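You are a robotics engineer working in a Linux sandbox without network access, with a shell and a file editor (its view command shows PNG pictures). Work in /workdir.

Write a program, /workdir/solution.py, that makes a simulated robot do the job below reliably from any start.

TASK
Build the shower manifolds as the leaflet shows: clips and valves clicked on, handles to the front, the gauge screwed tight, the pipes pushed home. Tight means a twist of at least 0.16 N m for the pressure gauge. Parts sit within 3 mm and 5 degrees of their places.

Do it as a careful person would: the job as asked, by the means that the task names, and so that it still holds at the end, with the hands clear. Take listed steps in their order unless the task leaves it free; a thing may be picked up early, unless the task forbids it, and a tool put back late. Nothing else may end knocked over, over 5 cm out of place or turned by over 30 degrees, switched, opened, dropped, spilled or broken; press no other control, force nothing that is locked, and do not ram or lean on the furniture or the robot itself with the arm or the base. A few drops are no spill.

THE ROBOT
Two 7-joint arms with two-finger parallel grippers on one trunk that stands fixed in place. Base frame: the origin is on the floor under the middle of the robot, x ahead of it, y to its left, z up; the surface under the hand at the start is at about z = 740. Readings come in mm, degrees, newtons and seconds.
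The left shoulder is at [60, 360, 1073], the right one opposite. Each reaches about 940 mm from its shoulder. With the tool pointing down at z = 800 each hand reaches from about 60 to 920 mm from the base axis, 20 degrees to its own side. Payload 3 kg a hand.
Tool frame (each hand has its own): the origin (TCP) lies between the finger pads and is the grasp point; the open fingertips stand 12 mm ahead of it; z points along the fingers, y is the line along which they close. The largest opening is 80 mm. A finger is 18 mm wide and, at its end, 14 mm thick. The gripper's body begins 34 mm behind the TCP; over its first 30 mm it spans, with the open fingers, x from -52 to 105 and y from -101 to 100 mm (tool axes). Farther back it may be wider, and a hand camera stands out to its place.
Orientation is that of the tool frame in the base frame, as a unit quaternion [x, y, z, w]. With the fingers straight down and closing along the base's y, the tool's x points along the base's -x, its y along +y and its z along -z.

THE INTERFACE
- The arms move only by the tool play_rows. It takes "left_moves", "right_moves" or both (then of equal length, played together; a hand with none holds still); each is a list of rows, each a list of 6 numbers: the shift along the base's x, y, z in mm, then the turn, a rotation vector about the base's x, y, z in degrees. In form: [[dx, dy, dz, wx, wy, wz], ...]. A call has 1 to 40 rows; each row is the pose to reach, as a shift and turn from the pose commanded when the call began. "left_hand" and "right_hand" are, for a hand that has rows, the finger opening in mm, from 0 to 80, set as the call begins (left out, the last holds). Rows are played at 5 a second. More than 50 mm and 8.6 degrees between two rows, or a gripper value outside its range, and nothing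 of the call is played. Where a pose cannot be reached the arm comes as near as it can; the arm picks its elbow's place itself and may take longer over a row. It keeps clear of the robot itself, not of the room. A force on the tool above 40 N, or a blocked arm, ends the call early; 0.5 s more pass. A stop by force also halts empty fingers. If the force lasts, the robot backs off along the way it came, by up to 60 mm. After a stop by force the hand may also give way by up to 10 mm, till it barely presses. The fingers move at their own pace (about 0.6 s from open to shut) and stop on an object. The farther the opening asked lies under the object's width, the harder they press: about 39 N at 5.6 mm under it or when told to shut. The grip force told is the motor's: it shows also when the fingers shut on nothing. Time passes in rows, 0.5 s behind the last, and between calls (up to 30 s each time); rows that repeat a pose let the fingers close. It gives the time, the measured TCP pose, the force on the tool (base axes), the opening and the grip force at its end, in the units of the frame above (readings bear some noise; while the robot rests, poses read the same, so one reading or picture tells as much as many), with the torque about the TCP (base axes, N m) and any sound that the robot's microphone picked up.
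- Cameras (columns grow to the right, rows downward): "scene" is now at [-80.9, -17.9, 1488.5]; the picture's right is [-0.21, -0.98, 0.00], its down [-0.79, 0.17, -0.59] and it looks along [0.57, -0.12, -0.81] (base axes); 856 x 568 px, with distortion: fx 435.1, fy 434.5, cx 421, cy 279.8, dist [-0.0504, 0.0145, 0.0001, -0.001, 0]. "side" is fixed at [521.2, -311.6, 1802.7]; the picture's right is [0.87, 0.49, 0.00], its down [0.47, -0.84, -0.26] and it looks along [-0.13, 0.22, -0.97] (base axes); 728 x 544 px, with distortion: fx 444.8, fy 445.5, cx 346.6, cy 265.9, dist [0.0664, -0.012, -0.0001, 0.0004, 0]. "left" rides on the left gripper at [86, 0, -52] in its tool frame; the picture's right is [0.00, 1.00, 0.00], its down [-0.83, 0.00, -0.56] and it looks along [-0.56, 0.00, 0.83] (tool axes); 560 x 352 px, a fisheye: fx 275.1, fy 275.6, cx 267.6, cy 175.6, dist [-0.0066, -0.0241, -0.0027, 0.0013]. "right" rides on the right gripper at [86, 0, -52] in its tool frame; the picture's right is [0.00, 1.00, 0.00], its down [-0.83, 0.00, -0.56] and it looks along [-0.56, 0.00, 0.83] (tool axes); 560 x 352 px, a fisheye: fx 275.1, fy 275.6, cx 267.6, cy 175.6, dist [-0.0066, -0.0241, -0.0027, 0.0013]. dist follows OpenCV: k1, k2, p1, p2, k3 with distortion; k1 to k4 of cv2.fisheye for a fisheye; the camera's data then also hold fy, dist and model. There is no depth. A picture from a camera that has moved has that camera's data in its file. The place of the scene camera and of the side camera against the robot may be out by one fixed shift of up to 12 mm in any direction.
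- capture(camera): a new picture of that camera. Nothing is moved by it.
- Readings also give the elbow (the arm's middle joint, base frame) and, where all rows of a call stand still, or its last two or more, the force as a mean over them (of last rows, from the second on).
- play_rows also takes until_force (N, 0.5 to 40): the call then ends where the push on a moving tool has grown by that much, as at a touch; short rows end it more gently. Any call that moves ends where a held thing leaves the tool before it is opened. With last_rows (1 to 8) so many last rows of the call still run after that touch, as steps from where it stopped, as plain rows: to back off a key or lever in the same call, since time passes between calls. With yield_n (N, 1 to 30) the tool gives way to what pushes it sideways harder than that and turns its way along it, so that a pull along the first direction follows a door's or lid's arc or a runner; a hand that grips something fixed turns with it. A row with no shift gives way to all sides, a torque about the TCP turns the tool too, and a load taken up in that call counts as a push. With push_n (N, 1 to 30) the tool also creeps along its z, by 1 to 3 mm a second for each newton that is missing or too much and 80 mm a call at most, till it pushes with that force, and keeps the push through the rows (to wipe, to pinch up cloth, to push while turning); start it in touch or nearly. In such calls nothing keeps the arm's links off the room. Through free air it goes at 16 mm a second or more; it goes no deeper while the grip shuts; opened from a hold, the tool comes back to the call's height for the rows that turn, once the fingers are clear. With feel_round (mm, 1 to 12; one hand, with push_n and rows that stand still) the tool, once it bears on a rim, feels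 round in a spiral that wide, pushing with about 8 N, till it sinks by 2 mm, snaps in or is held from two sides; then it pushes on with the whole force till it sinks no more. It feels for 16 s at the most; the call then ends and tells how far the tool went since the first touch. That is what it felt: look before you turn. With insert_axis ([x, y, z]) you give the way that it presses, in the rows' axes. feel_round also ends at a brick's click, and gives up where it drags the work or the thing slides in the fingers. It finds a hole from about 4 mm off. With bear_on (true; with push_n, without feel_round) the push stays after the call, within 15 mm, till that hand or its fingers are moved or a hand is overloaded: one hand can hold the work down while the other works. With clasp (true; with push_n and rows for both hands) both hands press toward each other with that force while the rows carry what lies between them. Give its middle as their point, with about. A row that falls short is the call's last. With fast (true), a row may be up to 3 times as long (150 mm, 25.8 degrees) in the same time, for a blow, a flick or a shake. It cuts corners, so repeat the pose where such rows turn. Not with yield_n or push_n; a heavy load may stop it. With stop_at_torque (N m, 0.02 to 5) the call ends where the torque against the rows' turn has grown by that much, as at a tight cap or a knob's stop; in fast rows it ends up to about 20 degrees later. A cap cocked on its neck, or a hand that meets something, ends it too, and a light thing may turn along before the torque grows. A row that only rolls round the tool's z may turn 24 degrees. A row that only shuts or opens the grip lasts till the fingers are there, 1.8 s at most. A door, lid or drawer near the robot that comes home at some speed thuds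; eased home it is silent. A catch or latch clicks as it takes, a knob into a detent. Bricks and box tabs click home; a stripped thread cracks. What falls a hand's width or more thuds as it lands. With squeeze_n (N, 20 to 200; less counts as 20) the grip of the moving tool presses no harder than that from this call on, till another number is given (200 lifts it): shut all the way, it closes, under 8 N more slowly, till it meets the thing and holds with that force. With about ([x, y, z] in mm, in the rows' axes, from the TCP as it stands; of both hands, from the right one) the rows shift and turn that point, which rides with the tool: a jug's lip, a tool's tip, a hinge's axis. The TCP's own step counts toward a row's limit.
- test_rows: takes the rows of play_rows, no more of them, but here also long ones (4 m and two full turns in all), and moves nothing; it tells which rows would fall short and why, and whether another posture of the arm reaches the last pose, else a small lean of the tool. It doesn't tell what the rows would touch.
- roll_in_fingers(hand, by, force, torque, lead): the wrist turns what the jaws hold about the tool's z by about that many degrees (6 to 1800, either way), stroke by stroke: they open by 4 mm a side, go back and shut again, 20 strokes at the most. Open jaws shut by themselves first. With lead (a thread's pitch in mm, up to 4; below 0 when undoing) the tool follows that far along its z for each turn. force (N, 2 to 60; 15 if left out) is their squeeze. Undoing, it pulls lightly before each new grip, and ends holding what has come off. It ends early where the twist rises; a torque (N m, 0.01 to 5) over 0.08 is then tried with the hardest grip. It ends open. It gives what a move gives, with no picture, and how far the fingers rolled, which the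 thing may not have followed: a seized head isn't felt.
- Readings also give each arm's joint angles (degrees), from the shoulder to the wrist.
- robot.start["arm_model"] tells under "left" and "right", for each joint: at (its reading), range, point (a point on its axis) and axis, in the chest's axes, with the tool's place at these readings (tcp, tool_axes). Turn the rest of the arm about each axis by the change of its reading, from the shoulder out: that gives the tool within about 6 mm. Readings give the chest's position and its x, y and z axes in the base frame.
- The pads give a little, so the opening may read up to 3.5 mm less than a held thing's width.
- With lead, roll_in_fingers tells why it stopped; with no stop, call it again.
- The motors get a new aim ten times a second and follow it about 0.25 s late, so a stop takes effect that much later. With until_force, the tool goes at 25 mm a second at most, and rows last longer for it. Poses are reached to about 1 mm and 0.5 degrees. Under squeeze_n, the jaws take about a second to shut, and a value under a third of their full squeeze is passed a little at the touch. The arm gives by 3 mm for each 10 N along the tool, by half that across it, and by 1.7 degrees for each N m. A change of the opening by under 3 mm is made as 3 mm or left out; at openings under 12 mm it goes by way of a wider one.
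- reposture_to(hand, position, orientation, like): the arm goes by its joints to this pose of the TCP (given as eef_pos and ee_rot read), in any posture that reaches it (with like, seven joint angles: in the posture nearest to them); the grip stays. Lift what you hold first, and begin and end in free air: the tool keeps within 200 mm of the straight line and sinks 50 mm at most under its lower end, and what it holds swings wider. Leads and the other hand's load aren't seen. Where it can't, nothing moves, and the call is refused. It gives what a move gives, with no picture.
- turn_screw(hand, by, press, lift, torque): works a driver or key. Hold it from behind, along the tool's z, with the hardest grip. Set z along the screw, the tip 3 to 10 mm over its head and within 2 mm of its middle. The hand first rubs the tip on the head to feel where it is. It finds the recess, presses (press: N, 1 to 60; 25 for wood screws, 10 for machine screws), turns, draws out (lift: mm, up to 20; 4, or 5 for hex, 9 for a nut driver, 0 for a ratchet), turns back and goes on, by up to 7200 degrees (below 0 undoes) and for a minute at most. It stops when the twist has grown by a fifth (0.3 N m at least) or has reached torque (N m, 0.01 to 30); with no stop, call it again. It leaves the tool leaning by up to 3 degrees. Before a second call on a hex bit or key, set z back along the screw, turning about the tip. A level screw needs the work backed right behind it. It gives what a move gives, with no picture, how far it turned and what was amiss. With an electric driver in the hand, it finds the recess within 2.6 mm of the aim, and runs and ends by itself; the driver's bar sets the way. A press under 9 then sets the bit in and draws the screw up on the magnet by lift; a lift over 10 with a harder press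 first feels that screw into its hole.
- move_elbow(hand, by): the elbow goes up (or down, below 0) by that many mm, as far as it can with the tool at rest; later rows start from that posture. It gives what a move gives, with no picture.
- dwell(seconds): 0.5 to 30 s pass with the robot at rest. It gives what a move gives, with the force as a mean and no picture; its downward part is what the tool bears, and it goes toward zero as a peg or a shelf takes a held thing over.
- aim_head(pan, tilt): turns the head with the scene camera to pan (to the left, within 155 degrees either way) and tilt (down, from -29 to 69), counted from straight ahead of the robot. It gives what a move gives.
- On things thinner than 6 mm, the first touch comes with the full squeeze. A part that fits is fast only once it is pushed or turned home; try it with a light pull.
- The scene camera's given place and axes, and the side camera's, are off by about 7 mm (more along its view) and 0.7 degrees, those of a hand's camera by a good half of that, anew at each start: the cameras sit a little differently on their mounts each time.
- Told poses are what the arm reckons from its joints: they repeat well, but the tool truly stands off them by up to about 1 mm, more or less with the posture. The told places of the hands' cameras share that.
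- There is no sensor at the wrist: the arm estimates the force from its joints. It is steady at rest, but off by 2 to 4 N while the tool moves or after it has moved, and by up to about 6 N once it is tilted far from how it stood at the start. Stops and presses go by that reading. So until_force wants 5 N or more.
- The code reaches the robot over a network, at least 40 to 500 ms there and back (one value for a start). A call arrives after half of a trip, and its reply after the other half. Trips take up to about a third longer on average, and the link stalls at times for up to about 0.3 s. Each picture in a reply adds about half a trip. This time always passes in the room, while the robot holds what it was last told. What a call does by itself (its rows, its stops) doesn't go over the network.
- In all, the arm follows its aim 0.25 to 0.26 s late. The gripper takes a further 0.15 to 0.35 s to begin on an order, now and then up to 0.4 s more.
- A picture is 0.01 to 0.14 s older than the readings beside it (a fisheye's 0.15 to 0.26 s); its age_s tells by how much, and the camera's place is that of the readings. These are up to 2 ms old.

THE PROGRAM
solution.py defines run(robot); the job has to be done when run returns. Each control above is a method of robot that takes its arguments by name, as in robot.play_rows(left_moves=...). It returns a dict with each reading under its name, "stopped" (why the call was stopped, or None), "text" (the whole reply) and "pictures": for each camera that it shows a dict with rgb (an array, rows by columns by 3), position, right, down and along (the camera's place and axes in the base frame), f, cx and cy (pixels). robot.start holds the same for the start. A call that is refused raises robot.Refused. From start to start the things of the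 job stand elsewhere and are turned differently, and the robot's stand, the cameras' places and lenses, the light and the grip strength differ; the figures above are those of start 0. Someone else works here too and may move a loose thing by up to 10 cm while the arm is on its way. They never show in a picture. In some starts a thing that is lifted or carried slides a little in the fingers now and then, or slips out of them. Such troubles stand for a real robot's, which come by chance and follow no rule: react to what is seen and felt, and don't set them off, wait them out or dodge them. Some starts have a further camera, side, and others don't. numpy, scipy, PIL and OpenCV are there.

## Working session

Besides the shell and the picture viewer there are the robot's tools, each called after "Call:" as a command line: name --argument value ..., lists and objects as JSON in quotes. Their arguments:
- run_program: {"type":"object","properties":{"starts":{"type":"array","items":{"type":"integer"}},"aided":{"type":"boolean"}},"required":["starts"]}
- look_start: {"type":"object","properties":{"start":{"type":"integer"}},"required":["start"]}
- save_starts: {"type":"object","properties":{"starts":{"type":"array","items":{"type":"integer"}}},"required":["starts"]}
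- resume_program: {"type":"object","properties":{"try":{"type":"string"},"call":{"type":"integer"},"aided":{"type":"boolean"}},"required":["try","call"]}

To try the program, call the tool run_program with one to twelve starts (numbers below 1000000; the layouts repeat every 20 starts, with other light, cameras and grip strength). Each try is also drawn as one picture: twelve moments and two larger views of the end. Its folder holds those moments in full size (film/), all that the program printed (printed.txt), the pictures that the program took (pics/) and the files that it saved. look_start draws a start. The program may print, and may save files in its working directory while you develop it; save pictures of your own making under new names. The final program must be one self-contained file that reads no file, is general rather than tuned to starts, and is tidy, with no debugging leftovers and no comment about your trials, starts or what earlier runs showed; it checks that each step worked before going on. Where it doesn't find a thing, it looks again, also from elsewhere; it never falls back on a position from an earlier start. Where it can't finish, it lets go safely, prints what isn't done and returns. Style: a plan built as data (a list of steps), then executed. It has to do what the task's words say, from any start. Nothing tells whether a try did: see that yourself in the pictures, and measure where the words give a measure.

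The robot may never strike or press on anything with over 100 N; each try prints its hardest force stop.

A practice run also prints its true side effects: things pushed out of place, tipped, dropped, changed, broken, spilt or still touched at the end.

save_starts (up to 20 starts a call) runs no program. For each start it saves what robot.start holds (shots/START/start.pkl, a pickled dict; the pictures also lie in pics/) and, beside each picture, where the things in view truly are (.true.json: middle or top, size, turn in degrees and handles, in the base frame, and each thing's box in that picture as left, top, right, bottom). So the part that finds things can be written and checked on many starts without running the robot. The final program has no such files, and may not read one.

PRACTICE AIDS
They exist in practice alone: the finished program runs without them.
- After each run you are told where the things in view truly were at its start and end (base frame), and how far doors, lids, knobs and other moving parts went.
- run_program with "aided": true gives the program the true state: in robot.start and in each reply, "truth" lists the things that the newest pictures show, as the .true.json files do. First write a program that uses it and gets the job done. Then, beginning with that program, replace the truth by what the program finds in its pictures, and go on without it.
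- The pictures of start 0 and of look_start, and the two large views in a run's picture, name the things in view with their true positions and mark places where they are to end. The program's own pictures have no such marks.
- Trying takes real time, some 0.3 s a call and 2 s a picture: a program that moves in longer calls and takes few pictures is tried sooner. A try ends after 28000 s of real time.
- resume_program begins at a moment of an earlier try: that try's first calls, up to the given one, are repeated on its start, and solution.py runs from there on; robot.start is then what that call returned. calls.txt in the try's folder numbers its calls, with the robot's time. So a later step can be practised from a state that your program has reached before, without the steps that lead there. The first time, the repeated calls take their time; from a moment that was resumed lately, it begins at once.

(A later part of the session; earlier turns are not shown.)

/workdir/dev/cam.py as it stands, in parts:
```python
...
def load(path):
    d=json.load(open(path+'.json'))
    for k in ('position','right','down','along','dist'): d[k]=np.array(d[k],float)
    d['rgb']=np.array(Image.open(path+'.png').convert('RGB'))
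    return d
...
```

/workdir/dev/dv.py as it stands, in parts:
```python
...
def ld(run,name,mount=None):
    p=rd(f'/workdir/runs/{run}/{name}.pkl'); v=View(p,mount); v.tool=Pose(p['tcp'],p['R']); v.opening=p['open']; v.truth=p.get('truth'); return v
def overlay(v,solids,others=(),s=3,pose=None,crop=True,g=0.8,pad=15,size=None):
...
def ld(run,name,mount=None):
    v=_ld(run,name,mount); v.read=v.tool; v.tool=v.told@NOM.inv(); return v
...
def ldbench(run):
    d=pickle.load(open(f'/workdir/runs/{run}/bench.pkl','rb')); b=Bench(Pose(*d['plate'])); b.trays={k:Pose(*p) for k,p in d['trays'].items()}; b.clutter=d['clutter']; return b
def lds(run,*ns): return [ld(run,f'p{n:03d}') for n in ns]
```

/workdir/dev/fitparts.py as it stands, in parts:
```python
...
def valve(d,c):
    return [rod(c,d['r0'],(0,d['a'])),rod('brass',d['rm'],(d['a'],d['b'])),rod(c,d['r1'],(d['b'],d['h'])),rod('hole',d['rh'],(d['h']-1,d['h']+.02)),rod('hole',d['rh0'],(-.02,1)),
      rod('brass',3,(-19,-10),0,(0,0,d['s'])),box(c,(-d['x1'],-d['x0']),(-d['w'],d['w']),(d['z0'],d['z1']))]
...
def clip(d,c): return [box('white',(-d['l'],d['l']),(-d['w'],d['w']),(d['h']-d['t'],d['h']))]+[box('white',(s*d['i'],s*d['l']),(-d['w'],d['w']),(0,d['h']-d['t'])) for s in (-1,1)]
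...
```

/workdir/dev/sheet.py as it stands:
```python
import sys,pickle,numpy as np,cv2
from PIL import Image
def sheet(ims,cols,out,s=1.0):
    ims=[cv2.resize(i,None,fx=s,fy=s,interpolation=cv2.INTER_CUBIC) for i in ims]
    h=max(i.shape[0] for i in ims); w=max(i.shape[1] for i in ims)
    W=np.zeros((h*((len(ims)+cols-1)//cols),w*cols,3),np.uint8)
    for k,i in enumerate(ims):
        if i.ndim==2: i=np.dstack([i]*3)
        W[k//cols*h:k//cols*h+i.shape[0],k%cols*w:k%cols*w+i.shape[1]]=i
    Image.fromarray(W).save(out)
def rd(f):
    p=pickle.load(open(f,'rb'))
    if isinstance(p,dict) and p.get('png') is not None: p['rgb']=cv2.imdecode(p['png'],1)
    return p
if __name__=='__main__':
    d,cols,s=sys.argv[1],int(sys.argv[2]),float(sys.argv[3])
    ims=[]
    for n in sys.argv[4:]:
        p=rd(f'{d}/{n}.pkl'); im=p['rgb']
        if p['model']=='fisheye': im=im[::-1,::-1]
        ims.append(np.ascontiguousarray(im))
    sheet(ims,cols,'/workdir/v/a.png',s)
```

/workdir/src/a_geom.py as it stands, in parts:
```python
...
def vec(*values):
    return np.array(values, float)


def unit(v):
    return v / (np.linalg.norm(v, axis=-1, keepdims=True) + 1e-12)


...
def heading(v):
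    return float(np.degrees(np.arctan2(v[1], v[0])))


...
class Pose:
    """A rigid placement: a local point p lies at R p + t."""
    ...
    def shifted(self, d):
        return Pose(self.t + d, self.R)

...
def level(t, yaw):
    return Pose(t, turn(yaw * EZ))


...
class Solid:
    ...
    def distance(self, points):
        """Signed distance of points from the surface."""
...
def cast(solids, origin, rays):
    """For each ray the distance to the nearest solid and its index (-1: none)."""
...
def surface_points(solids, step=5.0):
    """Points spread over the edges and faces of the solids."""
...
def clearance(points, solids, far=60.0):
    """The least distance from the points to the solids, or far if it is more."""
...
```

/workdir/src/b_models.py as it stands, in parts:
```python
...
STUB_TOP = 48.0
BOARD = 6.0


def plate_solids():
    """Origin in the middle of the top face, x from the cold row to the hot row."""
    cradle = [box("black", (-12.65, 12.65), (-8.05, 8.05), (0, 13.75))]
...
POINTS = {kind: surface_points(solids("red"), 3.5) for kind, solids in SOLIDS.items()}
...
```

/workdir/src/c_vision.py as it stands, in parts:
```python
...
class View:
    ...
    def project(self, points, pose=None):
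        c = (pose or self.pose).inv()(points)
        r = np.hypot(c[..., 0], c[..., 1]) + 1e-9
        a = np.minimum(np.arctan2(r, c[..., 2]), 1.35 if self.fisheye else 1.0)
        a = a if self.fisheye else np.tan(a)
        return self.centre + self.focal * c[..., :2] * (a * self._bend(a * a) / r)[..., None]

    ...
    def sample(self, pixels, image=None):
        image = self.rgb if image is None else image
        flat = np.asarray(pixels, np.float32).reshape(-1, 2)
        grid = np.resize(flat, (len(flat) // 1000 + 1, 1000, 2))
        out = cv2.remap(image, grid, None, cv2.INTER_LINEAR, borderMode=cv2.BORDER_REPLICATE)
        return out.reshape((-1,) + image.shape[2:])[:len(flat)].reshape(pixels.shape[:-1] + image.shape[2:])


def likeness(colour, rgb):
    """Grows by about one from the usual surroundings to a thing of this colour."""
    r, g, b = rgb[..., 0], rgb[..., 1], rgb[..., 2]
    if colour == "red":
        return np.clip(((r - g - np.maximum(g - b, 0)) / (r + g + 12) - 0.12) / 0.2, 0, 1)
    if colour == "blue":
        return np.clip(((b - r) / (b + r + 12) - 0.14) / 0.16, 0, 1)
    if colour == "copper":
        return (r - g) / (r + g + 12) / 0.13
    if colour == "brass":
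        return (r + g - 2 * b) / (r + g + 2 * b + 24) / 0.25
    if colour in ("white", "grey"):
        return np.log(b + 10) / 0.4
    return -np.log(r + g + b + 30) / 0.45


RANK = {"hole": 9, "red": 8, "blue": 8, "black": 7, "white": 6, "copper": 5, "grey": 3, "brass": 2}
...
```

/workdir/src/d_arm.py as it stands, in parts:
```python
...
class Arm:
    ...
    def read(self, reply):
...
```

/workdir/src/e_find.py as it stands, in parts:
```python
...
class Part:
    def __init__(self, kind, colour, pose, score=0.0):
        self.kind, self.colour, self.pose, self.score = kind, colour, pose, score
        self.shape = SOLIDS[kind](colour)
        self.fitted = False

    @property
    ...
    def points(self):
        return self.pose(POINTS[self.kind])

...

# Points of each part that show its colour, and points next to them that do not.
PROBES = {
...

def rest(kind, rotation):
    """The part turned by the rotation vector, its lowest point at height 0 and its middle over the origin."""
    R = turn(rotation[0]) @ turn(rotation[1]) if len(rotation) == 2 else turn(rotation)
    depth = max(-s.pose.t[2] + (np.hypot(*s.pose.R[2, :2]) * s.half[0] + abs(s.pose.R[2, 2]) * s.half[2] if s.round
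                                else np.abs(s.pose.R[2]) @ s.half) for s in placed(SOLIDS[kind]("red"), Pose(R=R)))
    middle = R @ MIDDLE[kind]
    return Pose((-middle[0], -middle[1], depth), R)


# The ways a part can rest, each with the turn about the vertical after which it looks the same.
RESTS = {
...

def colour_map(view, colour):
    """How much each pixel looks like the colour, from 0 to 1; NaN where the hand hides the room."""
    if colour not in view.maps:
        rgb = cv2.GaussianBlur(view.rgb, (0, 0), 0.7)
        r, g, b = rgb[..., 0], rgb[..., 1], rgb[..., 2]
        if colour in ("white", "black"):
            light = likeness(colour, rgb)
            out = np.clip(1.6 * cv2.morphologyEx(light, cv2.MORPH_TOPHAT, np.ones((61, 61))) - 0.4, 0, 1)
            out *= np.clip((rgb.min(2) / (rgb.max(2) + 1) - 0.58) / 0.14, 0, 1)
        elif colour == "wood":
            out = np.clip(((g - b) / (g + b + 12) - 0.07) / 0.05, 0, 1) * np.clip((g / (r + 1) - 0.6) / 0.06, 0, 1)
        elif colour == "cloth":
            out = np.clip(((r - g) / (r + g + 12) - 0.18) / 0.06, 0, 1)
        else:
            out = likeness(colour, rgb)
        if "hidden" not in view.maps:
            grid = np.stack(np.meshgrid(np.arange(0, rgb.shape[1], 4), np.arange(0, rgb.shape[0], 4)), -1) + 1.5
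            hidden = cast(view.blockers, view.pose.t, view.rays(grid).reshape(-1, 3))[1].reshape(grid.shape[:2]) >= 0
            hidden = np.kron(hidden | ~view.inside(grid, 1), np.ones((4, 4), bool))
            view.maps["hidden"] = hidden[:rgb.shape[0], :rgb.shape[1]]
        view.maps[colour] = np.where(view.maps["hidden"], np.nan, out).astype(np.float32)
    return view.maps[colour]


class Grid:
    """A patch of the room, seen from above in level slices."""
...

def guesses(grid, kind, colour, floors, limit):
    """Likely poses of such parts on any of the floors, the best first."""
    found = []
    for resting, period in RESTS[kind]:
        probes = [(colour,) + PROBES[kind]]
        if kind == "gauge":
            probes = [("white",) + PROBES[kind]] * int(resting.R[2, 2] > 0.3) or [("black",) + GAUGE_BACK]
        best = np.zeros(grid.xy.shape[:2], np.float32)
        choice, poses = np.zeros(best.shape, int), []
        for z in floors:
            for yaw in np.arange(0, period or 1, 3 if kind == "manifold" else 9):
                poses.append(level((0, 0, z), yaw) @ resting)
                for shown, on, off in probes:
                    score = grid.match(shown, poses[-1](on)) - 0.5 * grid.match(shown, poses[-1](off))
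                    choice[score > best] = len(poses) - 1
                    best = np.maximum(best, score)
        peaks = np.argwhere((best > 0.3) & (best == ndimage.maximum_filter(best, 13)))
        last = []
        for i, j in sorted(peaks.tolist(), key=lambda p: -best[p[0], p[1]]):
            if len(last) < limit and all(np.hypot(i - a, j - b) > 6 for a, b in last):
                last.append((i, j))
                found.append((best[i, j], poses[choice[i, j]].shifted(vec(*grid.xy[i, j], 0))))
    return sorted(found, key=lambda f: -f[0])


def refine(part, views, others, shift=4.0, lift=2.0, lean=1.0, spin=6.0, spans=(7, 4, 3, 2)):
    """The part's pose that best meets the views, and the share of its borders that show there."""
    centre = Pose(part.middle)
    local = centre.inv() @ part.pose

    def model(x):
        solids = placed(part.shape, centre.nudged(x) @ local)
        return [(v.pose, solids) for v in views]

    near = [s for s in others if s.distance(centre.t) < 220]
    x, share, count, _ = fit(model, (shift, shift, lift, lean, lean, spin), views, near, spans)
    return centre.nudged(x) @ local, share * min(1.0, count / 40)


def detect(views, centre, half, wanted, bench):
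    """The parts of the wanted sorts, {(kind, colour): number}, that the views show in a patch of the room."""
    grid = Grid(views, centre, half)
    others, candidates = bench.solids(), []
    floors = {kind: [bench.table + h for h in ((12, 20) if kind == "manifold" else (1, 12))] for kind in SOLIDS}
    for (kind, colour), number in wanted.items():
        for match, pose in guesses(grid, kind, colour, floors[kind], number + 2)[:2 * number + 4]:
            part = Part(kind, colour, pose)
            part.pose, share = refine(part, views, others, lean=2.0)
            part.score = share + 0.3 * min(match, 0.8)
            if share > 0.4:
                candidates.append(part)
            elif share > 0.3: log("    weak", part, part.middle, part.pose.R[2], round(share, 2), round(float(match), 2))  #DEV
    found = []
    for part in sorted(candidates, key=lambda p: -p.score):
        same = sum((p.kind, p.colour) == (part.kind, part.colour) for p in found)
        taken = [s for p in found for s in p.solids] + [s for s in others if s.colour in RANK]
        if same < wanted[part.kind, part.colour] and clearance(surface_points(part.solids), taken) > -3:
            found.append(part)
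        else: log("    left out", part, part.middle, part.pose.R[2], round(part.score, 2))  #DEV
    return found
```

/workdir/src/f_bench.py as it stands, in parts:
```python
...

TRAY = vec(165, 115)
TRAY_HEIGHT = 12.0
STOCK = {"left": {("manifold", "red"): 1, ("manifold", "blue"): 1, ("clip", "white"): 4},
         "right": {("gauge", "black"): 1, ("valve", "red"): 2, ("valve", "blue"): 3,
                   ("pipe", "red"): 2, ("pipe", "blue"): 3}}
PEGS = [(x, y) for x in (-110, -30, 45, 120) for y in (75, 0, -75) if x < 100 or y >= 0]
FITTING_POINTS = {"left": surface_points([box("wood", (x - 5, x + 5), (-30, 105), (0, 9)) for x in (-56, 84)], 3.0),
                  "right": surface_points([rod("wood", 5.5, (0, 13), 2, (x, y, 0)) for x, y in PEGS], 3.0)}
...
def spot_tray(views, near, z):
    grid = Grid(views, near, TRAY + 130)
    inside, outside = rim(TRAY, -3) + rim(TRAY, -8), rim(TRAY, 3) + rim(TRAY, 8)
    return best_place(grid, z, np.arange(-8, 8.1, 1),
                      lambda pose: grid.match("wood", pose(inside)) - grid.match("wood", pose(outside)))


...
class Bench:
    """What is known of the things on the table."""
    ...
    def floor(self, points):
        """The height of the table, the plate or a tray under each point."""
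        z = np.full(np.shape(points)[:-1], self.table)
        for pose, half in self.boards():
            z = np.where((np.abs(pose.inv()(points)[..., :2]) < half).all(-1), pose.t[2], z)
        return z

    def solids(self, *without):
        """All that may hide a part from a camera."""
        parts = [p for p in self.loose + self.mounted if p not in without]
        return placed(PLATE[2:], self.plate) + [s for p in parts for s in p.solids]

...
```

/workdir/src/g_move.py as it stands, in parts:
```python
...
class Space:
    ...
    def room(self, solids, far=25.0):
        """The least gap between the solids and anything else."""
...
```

View /workdir/v/a.png

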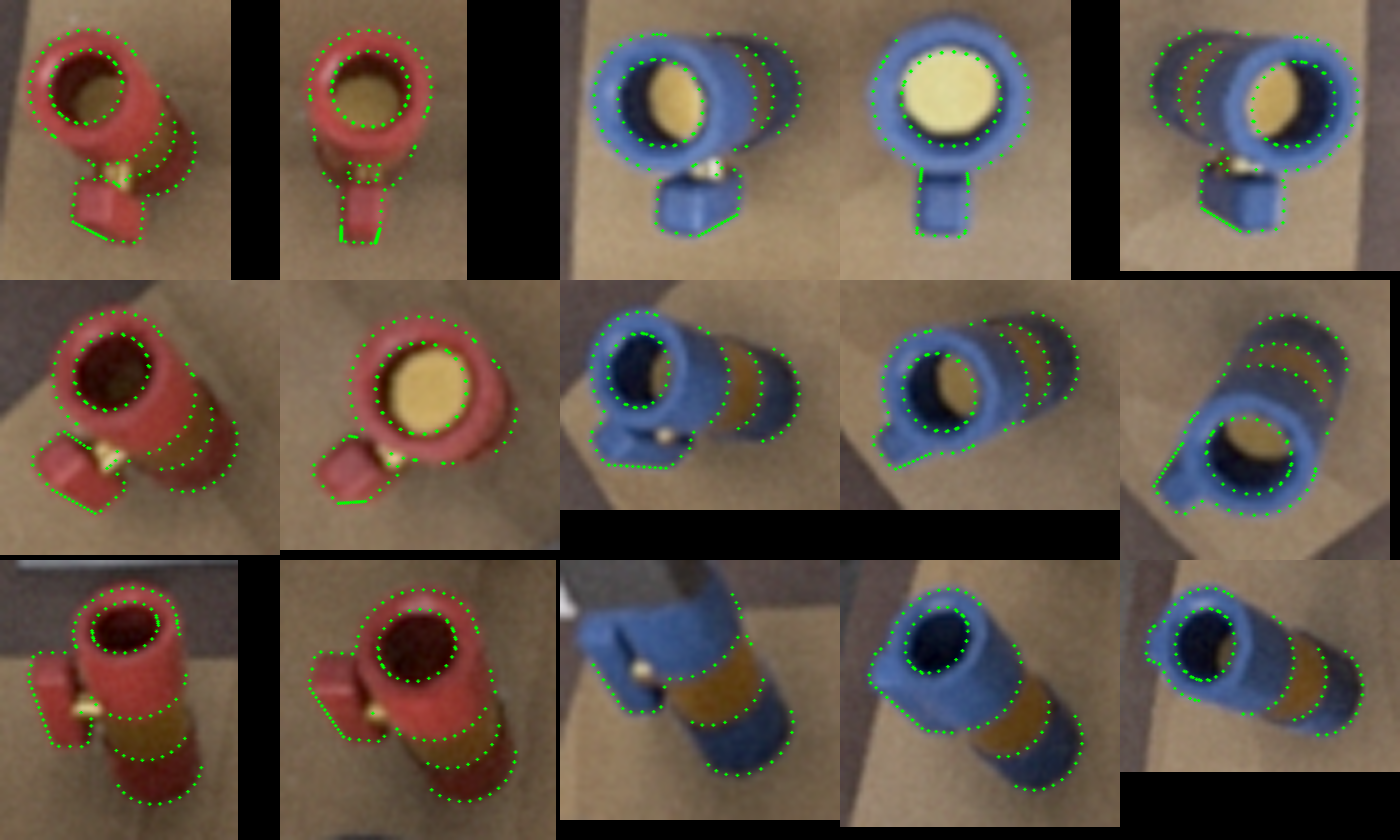

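```bash
cd /workdir && python3 - <<'E'
p='/workdir/src/e_find.py'; s=open(p).read()
i=s.index('# Points of each part'); j=s.index('def rest(')
s=s[:i]+'''def ring(radius, z, n=8):
    return [(radius * np.cos(a), radius * np.sin(a), z) for a in np.arange(n) * 2 * np.pi / n]


# Points of a part that show its colour, and points next to them that do not.
PROBES = {
    "manifold": ([(x, 0, 14) for x in (-152, -138, -124)] + [(x, y, 22) for x in (-27.5, 27.5) for y in (-7, 7)],
                 [(x, 0, 22) for x in (-170, -100, -70, 0, 60)]),
    "clip": ([(x, y, 27.5) for x in (-21, -10, 0, 10, 21) for y in (-3, 3)]
             + [(x, y, z) for x in (-23, 23) for z in (4, 11, 18) for y in (-3, 3)],
             [(x, 0, 8) for x in (-8, 8)] + [(x, 0, 28) for x in (-35, 35)]),
    "dial": (ring(16, 45.8), ring(26, 45.8)),
    "case": (ring(19, 32), [(0, 0, 3)] + ring(34, 36, 4)),
    "standing valve": (ring(10.3, 63.8, 12) + [(x, 0, z) for x in (-20, -24) for z in (47, 42, 36)], ring(17, 63.8)),
    "lying valve": ([p for z in (4, 15, 49, 60) for p in ring(8, z, 4)] + [(-23, 0, z) for z in (20, 26, 32, 38, 44)],
                    [(5, 0, 32), (0, 0, 32), (0, 0, -10), (0, 0, 74)]),
    "pipe": ([(0, 0, z) for z in range(4, 90, 9)], ring(14, 84, 4)),
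}


'''+s[j:]
i=s.index('# The ways a part can rest'); j=s.index('def colour_map')
s=s[:i]+'''# The ways a part can rest: its pose, the turn about the vertical after which it looks the same, its probes.
RESTS = {
    "manifold": [(rest("manifold", (a, 0, 0)), 360, "manifold") for a in (0, 90, -90)],
    "clip": [(rest("clip", w), period, "clip")
             for w, period in (((0, 0, 0), 180), ((90, 0, 0), 360), ((180, 0, 0), 180), ((0, 90, 0), 360))],
    "gauge": [(rest("gauge", (a, 0, 0)), period, probes)
              for a, period, probes in ((0, 0, "dial"), (180, 0, "case"), (90, 360, "case"), (61, 360, "dial"))],
    "valve": [(rest("valve", (0, 0, 0)), 360, "standing valve"),
              (rest("valve", ((90, 0, 0), (0, 0, 18))), 360, "lying valve")],
    "pipe": [(rest("pipe", (0, 0, 0)), 0, "pipe"), (rest("pipe", (90, 0, 0)), 180, "pipe")],
}


'''+s[j:]
i=s.index('def guesses'); j=s.index('def refine')
s=s[:i]+'''def guesses(grid, kind, colour, floors, limit):
    """Likely poses of such parts, the best first. floors: for each height, where in the grid they may rest on it."""
    found = []
    for resting, period, probes in RESTS[kind]:
        shown, (on, off) = "white" if probes == "dial" else colour, PROBES[probes]
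        best = np.zeros(grid.xy.shape[:2], np.float32)
        choice, poses = np.zeros(best.shape, int), []
        for z, where in floors:
            for yaw in np.arange(0, period or 1, 3 if kind == "manifold" else 9):
                poses.append(level((0, 0, z), yaw) @ resting)
                score = where * (grid.match(shown, poses[-1](on)) - 0.6 * grid.match(shown, poses[-1](off)))
                choice[score > best] = len(poses) - 1
                best = np.maximum(best, score)
        peaks = np.argwhere((best > 0.33) & (best == ndimage.maximum_filter(best, 9)))
        last = []
        for i, j in sorted(peaks.tolist(), key=lambda p: -best[p[0], p[1]]):
            if len(last) < limit and all(np.hypot(i - a, j - b) > 5 for a, b in last):
                last.append((i, j))
                found.append((best[i, j], poses[choice[i, j]].shifted(vec(*grid.xy[i, j], 0))))
    return sorted(found, key=lambda f: -f[0])


'''+s[j:]
i=s.index('def detect')
s=s[:i]+'''def settle(part, views, others):
    """Fits a part that rests on something: level if that meets the views, else leaning."""
    pose, share = refine(part, views, others, lift=0.6, lean=0.5)
    if share < 0.85:
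        part.pose = pose
        leaning, better = refine(part, views, others, lift=3.0, lean=6.0, spans=(7, 5, 3, 2))
        if better > share + 0.06:
            pose, share = leaning, better - 0.03
    part.pose = pose
    return share


def detect(views, centre, half, wanted, bench, *without):
    """The parts of the wanted sorts, {(kind, colour): number}, that the views show in a patch of the room."""
    grid, others = Grid(views, centre, half), bench.solids(*without)
    heights = bench.floor(np.dstack([grid.xy, grid.xy[..., 0]])).round(1)
    floors = [(z, ndimage.maximum_filter(heights == z, 15)) for z in np.unique(heights)]
    rails = [(bench.table + TRAY_HEIGHT + RAIL, 1.0)]
    candidates = [(match, Part(kind, colour, pose)) for (kind, colour), number in wanted.items() for match, pose
                  in guesses(grid, kind, colour, floors + rails * (kind == "manifold"), number + 2)[:2 * number + 4]]
    found = []
    for needed in (0.75, 0.55, 0.42):
        def fits_in(part):
            taken = [s for p in found for s in p.solids] + [s for s in others if s.colour in RANK]
            return (sum(p.sort == part.sort for p in found) < wanted[part.sort]
                    and clearance(part.points[::3], taken) > -3)

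        for match, part in sorted(candidates, key=lambda c: -c[0]):
            if part not in found and fits_in(part):
                part.score = settle(part, views, others + [s for p in found for s in p.solids])
                if part.score > 0.85 and match > 0.55 and fits_in(part):
                    found.append(part)
        for _, part in sorted(candidates, key=lambda c: -c[1].score - 0.3 * c[0]):
            if part not in found and part.score > needed and fits_in(part):
                found.append(part)
        candidates = [c for c in candidates if c[1].score > 0.25]
    return found


'''
s=s.replace('''        self.fitted = False
''','''        self.sort = (kind, colour)
''')
open(p,'w').write(s)
p='/workdir/src/f_bench.py'; s=open(p).read()
s=s.replace('''TRAY = vec(165, 115)
TRAY_HEIGHT = 12.0
''','').replace('(-30, 105), (0, 9))','(-30, 105), (0, RAIL))')
open(p,'w').write(s)
p='/workdir/src/b_models.py'; s=open(p).read()
s=s.replace('''BOARD = 6.0
''','''BOARD = 6.0
TRAY = vec(165, 115)
TRAY_HEIGHT = 12.0
RAIL = 8.0
''')
open(p,'w').write(s)
E
cd dev; cat > tdet.py <<'E'
from dv import *
import time
def show(F,truth):
    for p in F:
        T=[t for t in truth if p.kind[:4] in t['name']]
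        pts=p.points; loc=POINTS[p.kind]; c=p.pose((loc.min(0)+loc.max(0))/2)
        e=min((c-t['centre'] for t in T),key=np.linalg.norm) if T else 0
        print('  ',p,p.middle,p.pose.R[2],round(heading(p.pose.R[:,0]),1),round(p.score,2),e)
for run,pre,c in (('004_start7','rt',(420,-460)),('004_start15','rt',(535,-385)),('004_start7','lt',(460,200))):
    m=pickle.load(open(f'cal_{run}_{pre[0]}.pkl','rb')); V=[ld(run,f'{pre}{k}',Pose(m[0],m[1])) for k in (0,1,2)]
    b=Bench(Pose(m[2],m[3])); side='right' if pre=='rt' else 'left'; b.trays[side]=spot_tray(V,c,b.table+12)[0]
    t0=time.time(); F=detect(V,c,(220,170),STOCK[side],b); print(run,pre,len(F),time.time()-t0); show(F,[t for v in V for t in v.truth])
for run in ('008_start3','008_start10'):
    b=ldbench(run)
    for side,ns in (('right',(6,7,8)),('left',(14,15,16))):
        V=lds(run,*ns); t0=time.time(); F=detect(V,b.trays[side].t[:2],(220,170),STOCK[side],b); print(run,side,len(F),time.time()-t0); show(F,[t for v in V for t in v.truth])
E
python3 tdet.py
```

```text
004_start7 rt 11 1.677431583404541
   blue pipe [ 457.75 -384.39  797.78] [0. 0. 1.] -0.0 0.99 [-1.25 -0.39  0.78]
   red pipe [ 532.59 -383.08  797.78] [-0.  0.  1.] -0.0 0.99 [-1.41 -0.08  0.78]
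   blue valve [ 321.36 -404.41  765.62] [ 0.31  0.95 -0.  ] 122.7 0.9 [0.09 0.78 0.39]
   red pipe [ 533.73 -457.87  797.86] [0. 0. 1.] -0.0 1.0 [-1.27  0.13  0.86]
   gauge [ 385.79 -535.23  782.89] [0. 0. 1.] 0.0 0.93 0
   red valve [ 382.96 -386.14  784.47] [0.   0.01 1.  ] 1.7 0.88 [-0.29 -0.36  0.44]
   red valve [ 384.15 -494.54  765.47] [ 0.31  0.95 -0.  ] -93.4 0.84 [-1.44 -0.66 -0.76]
   blue pipe [ 459.08 -459.22  797.77] [0. 0. 1.] 0.0 0.84 [-0.92 -0.22  0.77]
   blue pipe [ 460.1  -533.84  797.88] [0. 0. 1.] -0.0 0.83 [-1.9   0.16  0.88]
   blue valve [ 304.82 -462.2   784.36] [-0.  0.  1.] 0.5 0.69 [-0.43 -0.27  0.37]
   blue valve [ 306.56 -536.68  784.62] [-0.  0.  1.] 0.7 0.64 [0.31 0.22 0.62]
004_start15 rt 11 1.5184969902038574
   blue pipe [ 577.46 -384.12  797.21] [ 0. -0.  1.] 0.0 0.93 [ 0.46 -1.12  0.21]
   red pipe [ 649.82 -306.24  797.34] [-0.  0.  1.] 0.0 1.0 [ 0.82 -1.24  0.34]
   blue pipe [ 574.84 -308.74  797.09] [ 0. -0.  1.] 0.0 0.96 [ 0.84 -0.74  0.09]
   blue valve [ 425.45 -424.26  764.01] [0.1  1.   0.03] -72.8 0.86 [-0.68 -2.37 -0.69]
   red pipe [ 652.48 -381.41  797.29] [0. 0. 1.] -0.0 0.99 [ 0.48 -1.41  0.29]
   blue pipe [ 579.99 -459.09  797.51] [ 0. -0.  1.] -0.0 0.9 [ 0.99 -1.09  0.51]
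   gauge [ 521.49 -472.14  782.52] [0. 0. 1.] -0.1 0.95 0
   red valve [ 502.33 -387.51  784.05] [0. 0. 1.] 1.5 0.87 [ 1.08 -1.7   0.04]
   blue valve [ 419.65 -315.67  784.21] [-0.01  0.    1.  ] -71.9 0.87 [6.4  5.22 0.26]
   red valve [ 499.29 -312.32  783.98] [0.   0.01 1.  ] 3.8 0.94 [ 1.05 -1.8  -0.05]
   blue valve [ 425.35 -465.2   784.09] [ 0. -0.  1.] 1.0 0.76 [ 1.1  -1.33  0.08]
004_start7 lt 6 3.739304304122925
   red manifold [466.14 281.08 775.3 ] [0.01 0.01 1.  ] 0.4 0.84 [0.74 0.84 0.73]
   clip [487.77 139.87 761.35] [-0.  1.  0.] -58.3 0.81 [1.32 0.45 1.35]
   blue manifold [466.66 200.07 775.05] [ 0.   -0.01  1.  ] 0.3 0.78 [1.29 1.03 0.55]
   clip [571.62 123.36 771.36] [ 0. -0.  1.] -0.1 0.79 [0.62 0.35 1.36]
   clip [350.54 129.99 761.27] [-0.  1. -0.] -14.3 0.76 [1.28 0.9  1.28]
   clip [429.1  116.57 761.08] [ 0.  1. -0.] 57.8 0.73 [0.56 1.16 1.09]
008_start3 right 11 1.7517130374908447
   blue pipe [ 462.93 -409.93  796.93] [ 0. -0.  1.] -0.0 0.98 [-0.07  0.07 -0.07]
   red pipe [ 537.93 -409.16  797.01] [0. 0. 1.] -0.0 1.0 [-0.07  0.84  0.01]
   red pipe [ 538.58 -484.03  797.25] [0. 0. 1.] -0.0 0.98 [-0.42  0.97  0.25]
   blue valve [ 287.97 -469.42  764.71] [0.31 0.95 0.  ] -55.8 0.91 [ 0.1  -0.71 -0.53]
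   gauge [ 390.03 -560.62  782.36] [ 0. -0.  1.] 0.0 0.99 0
   blue pipe [ 463.88 -484.77  797.04] [ 0. -0.  1.] -0.0 0.93 [-0.12  0.23  0.04]
   red valve [ 388.16 -411.29  783.67] [0. 0. 1.] 0.9 0.92 [-0.09 -0.39 -0.35]
   blue pipe [ 464.82 -559.42  797.22] [0. 0. 1.] -0.0 0.92 [-0.18  0.58  0.22]
   red valve [ 389.11 -485.97  783.64] [ 0. -0.  1.] -0.2 0.84 [ 0.86  0.05 -0.37]
   blue valve [ 308.73 -412.33  783.89] [0. 0. 1.] 0.1 0.82 [ 0.48 -0.35 -0.13]
   blue valve [ 310.47 -561.64  783.64] [0. 0. 1.] 0.2 0.6 [ 1.22  0.33 -0.37]
008_start3 left 6 3.8139424324035645
   clip [560.03  80.4  769.96] [-0.  0.  1.] 0.6 0.87 [ 0.03  0.4  -0.04]
   red manifold [455.27 238.61 772.67] [0. 0. 1.] 0.0 0.8 [ 0.91  0.59 -1.81]
   blue manifold [455.32 157.58 773.4 ] [ 0. -0.  1.] 0.1 0.76 [ 0.94  0.58 -1.12]
   clip [479.94  80.49 769.89] [-0.  0.  1.] 0.6 0.77 [-0.07  0.49 -0.11]
   clip [386.62  68.82 759.65] [-0.  1.  0.] -134.7 0.64 [ 0.76 -0.28 -0.36]
   clip [318.81  80.6  769.8 ] [ 0.15 -0.07  0.99] 176.3 0.62 [-1.61  0.84 -0.16]
008_start10 right 11 2.0853796005249023
   blue pipe [ 571.59 -418.86  797.48] [-0. -0.  1.] 0.0 0.97 [0.59 1.14 0.48]
   blue pipe [ 568.38 -493.96  797.52] [ 0. -0.  1.] 0.0 0.98 [0.38 1.04 0.52]
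   red pipe [ 646.54 -422.25  797.53] [-0.  0.  1.] -0.0 1.0 [0.54 0.75 0.53]
   red pipe [ 643.16 -497.14  797.81] [0. 0. 1.] 0.0 0.99 [0.16 0.86 0.81]
   red valve [ 496.7  -416.14  784.04] [0. 0. 1.] -2.8 0.91 [0.46 0.22 0.02]
   gauge [ 482.58 -550.79  782.78] [-0. -0.  1.] -0.0 0.99 0
   blue pipe [ 565.26 -568.61  797.76] [-0. -0.  1.] 0.0 0.95 [1.26 1.39 0.76]
   blue valve [ 416.99 -412.87  784.37] [0. 0. 1.] -3.4 0.81 [ 0.76 -0.45  0.36]
   red valve [ 493.5  -490.99  784.25] [0. 0. 1.] -3.7 0.82 [1.26 0.48 0.24]
   blue valve [ 413.48 -487.42  783.77] [0. 0. 1.] -3.2 0.76 [ 1.25 -0.02 -0.25]
   blue valve [ 410.54 -562.3   783.75] [-0.    0.01  1.  ] -2.1 0.68 [ 1.29 -0.04 -0.24]
008_start10 left 6 4.171273231506348
   red manifold [564.7  230.4  774.61] [0. 0. 1.] 1.1 0.82 [0.34 1.   0.14]
   blue manifold [566.45 149.53 774.4 ] [-0.   -0.01  1.  ] 1.2 0.76 [ 0.12  1.18 -0.02]
   clip [672.62  74.56 770.55] [-0.  0.  1.] 2.6 0.76 [-0.38  0.56  0.55]
   clip [592.78  72.76 770.23] [-0. -0.  1.] 1.6 0.7 [-0.23  0.75  0.23]
   clip [512.93  70.98 770.26] [-0. -0.  1.] 0.9 0.68 [-0.08 -0.02  0.26]
   clip [432.88  69.37 770.42] [-0.  0.  1.] 1.9 0.55 [-0.12  0.37  0.42]
```

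```bash
cd /workdir/dev && cat > t2.py <<'E'
from dv import *
run='008_start10'; b=ldbench(run); V=lds(run,14,15,16)
F=detect(V,b.trays['left'].t[:2],(220,170),STOCK['left'],b)
P=[p for p in F if p.kind=='clip']
m=pickle.load(open(f'cal_004_start15_r.pkl','rb')); W=[ld('004_start15',f'rt{k}',Pose(m[0],m[1])) for k in (0,1,2)]
q=Part('valve','blue',level((419.65,-315.67,752.2),-72))
ims=[]
for v,w in zip(V,W):
    ims+=[overlay(v,p.solids,[s for q in F if q is not p for s in q.solids],size=280,pad=8) for p in P]+[overlay(w,q.solids,size=280,pad=12)]
sheet(ims,5,'../v/a.png')
print([t for t in W[0].truth if 'blue push' in t['name']])
E
python3 t2.py
```

```text
[{'name': 'blue push-fit valve', 'centre': [411.0, -314.0, 784.0], 'size': [25.0, 41.0, 64.0], 'yaw': -88.0, 'tilt': 0, 'foot_top_z': [752.0, 816.0]}, {'name': 'blue push-fit valve', 'centre': [424.0, -415.0, 764.0], 'size': [25.0, 41.0, 64.0], 'yaw': 107.0, 'tilt': 90, 'foot_top_z': [751.0, 778.0]}, {'name': 'blue push-fit valve', 'centre': [417.0, -464.0, 784.0], 'size': [25.0, 41.0, 64.0], 'yaw': -88.0, 'tilt': 0, 'foot_top_z': [752.0, 816.0]}]
```

View /workdir/v/a.png

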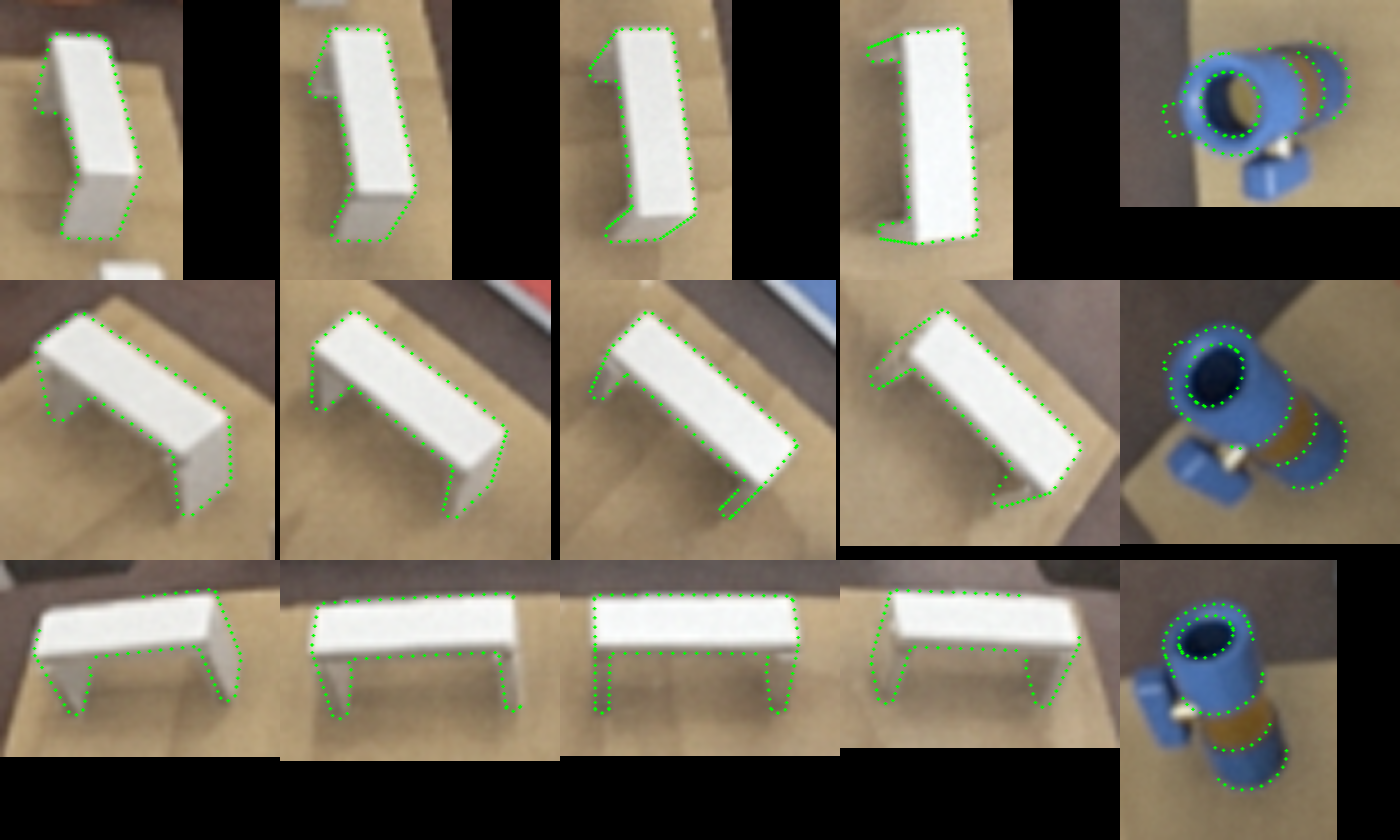

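```bash
cd /workdir && python3 - <<'E'
p='/workdir/src/e_find.py'; s=open(p).read()
s=s.replace('''def settle(part, views, others):
    """Fits a part that rests on something: level if that meets the views, else leaning."""
    pose, share = refine(part, views, others, lift=0.6, lean=0.5)
''','''def find_handle(valve, views, others):
    """The valve's pose, turned about its axis to where the views show a handle beside its body."""
    points = surface_points(valve.shape[-1:], 4.0)
    body = valve.solids[:3] + [s for s in others if s.colour == valve.colour and s.distance(valve.middle) < 120]

    def shown(pose):
        total = 0.0
        for view in views:
            clear = pose(points)[cast(body, view.pose.t, unit(pose(points) - view.pose.t))[1] < 0]
            if len(clear):
                total += np.nansum(view.sample(view.project(clear), colour_map(view, valve.colour)) - 0.45)
        return total

    return max((valve.pose @ level((0, 0, 0), yaw) for yaw in range(0, 360, 10)), key=shown)


def settle(part, views, others):
    """Fits a part that rests on something: level if that meets the views, else leaning."""
    if part.kind == "valve":
        part.pose = refine(part, views, others, lift=0.6, lean=0.5, spans=(7, 4))[0]
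        part.pose = find_handle(part, views, others)
    pose, share = refine(part, views, others, lift=0.6, lean=0.5)
''')
open(p,'w').write(s)
p='/workdir/src/c_vision.py'; s=open(p).read()
s=s.replace('''        return np.clip(((b - r) / (b + r + 12) - 0.14) / 0.16, 0, 1)''','''        return np.clip((b - r) / (b + r + 12), -0.05, 0.32) / 0.16''')
open(p,'w').write(s)
p='/workdir/src/e_find.py'; s=open(p).read()
s=s.replace('''        elif colour == "wood":''','''        elif colour == "blue":
            out = np.clip(likeness(colour, rgb) - 0.8, 0, 1)
        elif colour == "wood":''')
open(p,'w').write(s)
E
cd dev; python3 tdet.py | grep -v pipe
```

```text
004_start7 rt 11 1.5292596817016602
   blue valve [ 321.37 -404.4   765.73] [ 0.61  0.79 -0.  ] 122.6 0.89 [-0.55  1.78 -1.73]
   red valve [ 384.14 -494.65  765.46] [ 0.14  0.99 -0.  ] -93.3 0.86 [-1.46 -0.48  0.47]
   gauge [ 385.79 -535.23  782.88] [0. 0. 1.] 0.0 0.93 0
   blue valve [ 306.39 -536.65  784.56] [-0.  0.  1.] 1.2 0.88 [0.14 0.19 0.59]
   blue valve [ 304.73 -462.21  784.34] [-0.  0.  1.] 0.3 0.88 [-0.52 -0.25  0.36]
   red valve [ 382.97 -386.03  784.33] [0.01 0.01 1.  ] 2.1 0.85 [-0.28 -0.3   0.29]
004_start15 rt 11 1.9142160415649414
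   blue valve [ 425.75 -424.3   764.8 ] [0.13 0.99 0.  ] -73.2 0.89 [-0.34 -2.43 -0.18]
   gauge [ 521.49 -472.14  782.52] [0. 0. 1.] -0.1 0.95 0
   red valve [ 502.39 -387.32  783.58] [0.   0.01 1.  ] 1.7 0.88 [ 1.14 -1.53 -0.44]
   blue valve [ 419.7  -315.38  783.74] [0.   0.01 1.  ] 1.9 0.97 [ 1.45 -1.61 -0.28]
   red valve [ 499.37 -312.14  783.47] [0.01 0.01 1.  ] 2.9 0.94 [ 1.13 -1.5  -0.58]
   blue valve [ 425.24 -465.12  783.46] [ 0. -0.  1.] 1.1 0.83 [ 0.99 -1.26 -0.56]
004_start7 lt 6 4.064258098602295
   red manifold [466.14 281.08 775.3 ] [0.01 0.01 1.  ] 0.4 0.84 [0.74 0.84 0.73]
   blue manifold [466.66 200.03 774.95] [ 0.   -0.01  1.  ] 0.3 0.84 [1.29 0.99 0.45]
   clip [487.77 139.87 761.35] [-0.  1.  0.] -58.3 0.81 [1.32 0.45 1.35]
   clip [571.62 123.36 771.36] [ 0. -0.  1.] -0.1 0.79 [0.62 0.35 1.36]
   clip [350.54 129.99 761.27] [-0.  1. -0.] -14.3 0.76 [1.28 0.9  1.28]
   clip [429.1  116.57 761.08] [ 0.  1. -0.] 57.8 0.73 [0.56 1.16 1.09]
008_start3 right 11 1.7867310047149658
   blue valve [ 287.98 -469.37  764.56] [ 0.31  0.95 -0.  ] -55.9 0.93 [ 0.11 -0.66 -0.68]
   gauge [ 390.03 -560.62  782.36] [ 0. -0.  1.] 0.0 0.99 0
   red valve [ 388.19 -411.2   783.32] [0.   0.01 1.  ] 0.5 0.93 [-0.06 -0.27 -0.71]
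   blue valve [ 310.37 -561.64  783.57] [-0.  0.  1.] 0.3 0.89 [ 1.12  0.32 -0.43]
   blue valve [ 308.45 -412.08  783.4 ] [0. 0. 1.] 0.3 0.92 [ 0.2  -0.12 -0.6 ]
   red valve [ 389.12 -485.85  783.19] [0. 0. 1.] 0.0 0.83 [ 0.87  0.15 -0.83]
008_start3 left 6 4.070078134536743
   clip [560.03  80.4  769.96] [-0.  0.  1.] 0.6 0.87 [ 0.03  0.4  -0.04]
   blue manifold [455.33 157.51 773.29] [ 0. -0.  1.] 0.0 0.81 [ 0.95  0.51 -1.23]
   red manifold [455.27 238.61 772.67] [0. 0. 1.] 0.0 0.8 [ 0.91  0.59 -1.81]
   clip [479.94  80.49 769.89] [-0.  0.  1.] 0.6 0.77 [-0.07  0.49 -0.11]
   clip [386.62  68.82 759.65] [-0.  1.  0.] -134.7 0.64 [ 0.76 -0.28 -0.36]
   clip [318.81  80.6  769.8 ] [ 0.15 -0.07  0.99] 176.3 0.62 [-1.61  0.84 -0.16]
008_start10 right 11 2.0058116912841797
   blue valve [ 410.48 -562.36  783.62] [-0.  0.  1.] -2.2 0.91 [ 1.23 -0.07 -0.36]
   blue valve [ 416.83 -412.57  783.84] [-0.  0.  1.] -3.0 0.92 [ 0.59 -0.19 -0.15]
   red valve [ 496.72 -415.92  783.48] [0.   0.01 1.  ] -2.8 0.92 [ 0.48  0.43 -0.54]
   blue valve [ 413.45 -487.38  783.66] [0. 0. 1.] -3.0 0.85 [ 1.21 -0.   -0.35]
   gauge [ 482.58 -550.79  782.78] [-0. -0.  1.] -0.0 0.99 0
   red valve [ 493.48 -490.88  783.83] [0.   0.01 1.  ] -3.6 0.81 [ 1.25  0.58 -0.17]
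008_start10 left 6 4.513688325881958
   red manifold [564.7  230.4  774.61] [0. 0. 1.] 1.1 0.82 [0.34 1.   0.14]
   blue manifold [566.47 149.5  774.32] [-0.   -0.01  1.  ] 1.2 0.8 [ 0.15  1.16 -0.1 ]
   clip [672.62  74.56 770.55] [-0.  0.  1.] 2.6 0.76 [-0.38  0.56  0.55]
   clip [592.78  72.76 770.23] [-0. -0.  1.] 1.6 0.7 [-0.23  0.75  0.23]
   clip [512.93  70.98 770.26] [-0. -0.  1.] 0.9 0.68 [-0.08 -0.02  0.26]
   clip [432.88  69.37 770.42] [-0.  0.  1.] 1.9 0.55 [-0.12  0.37  0.42]
```

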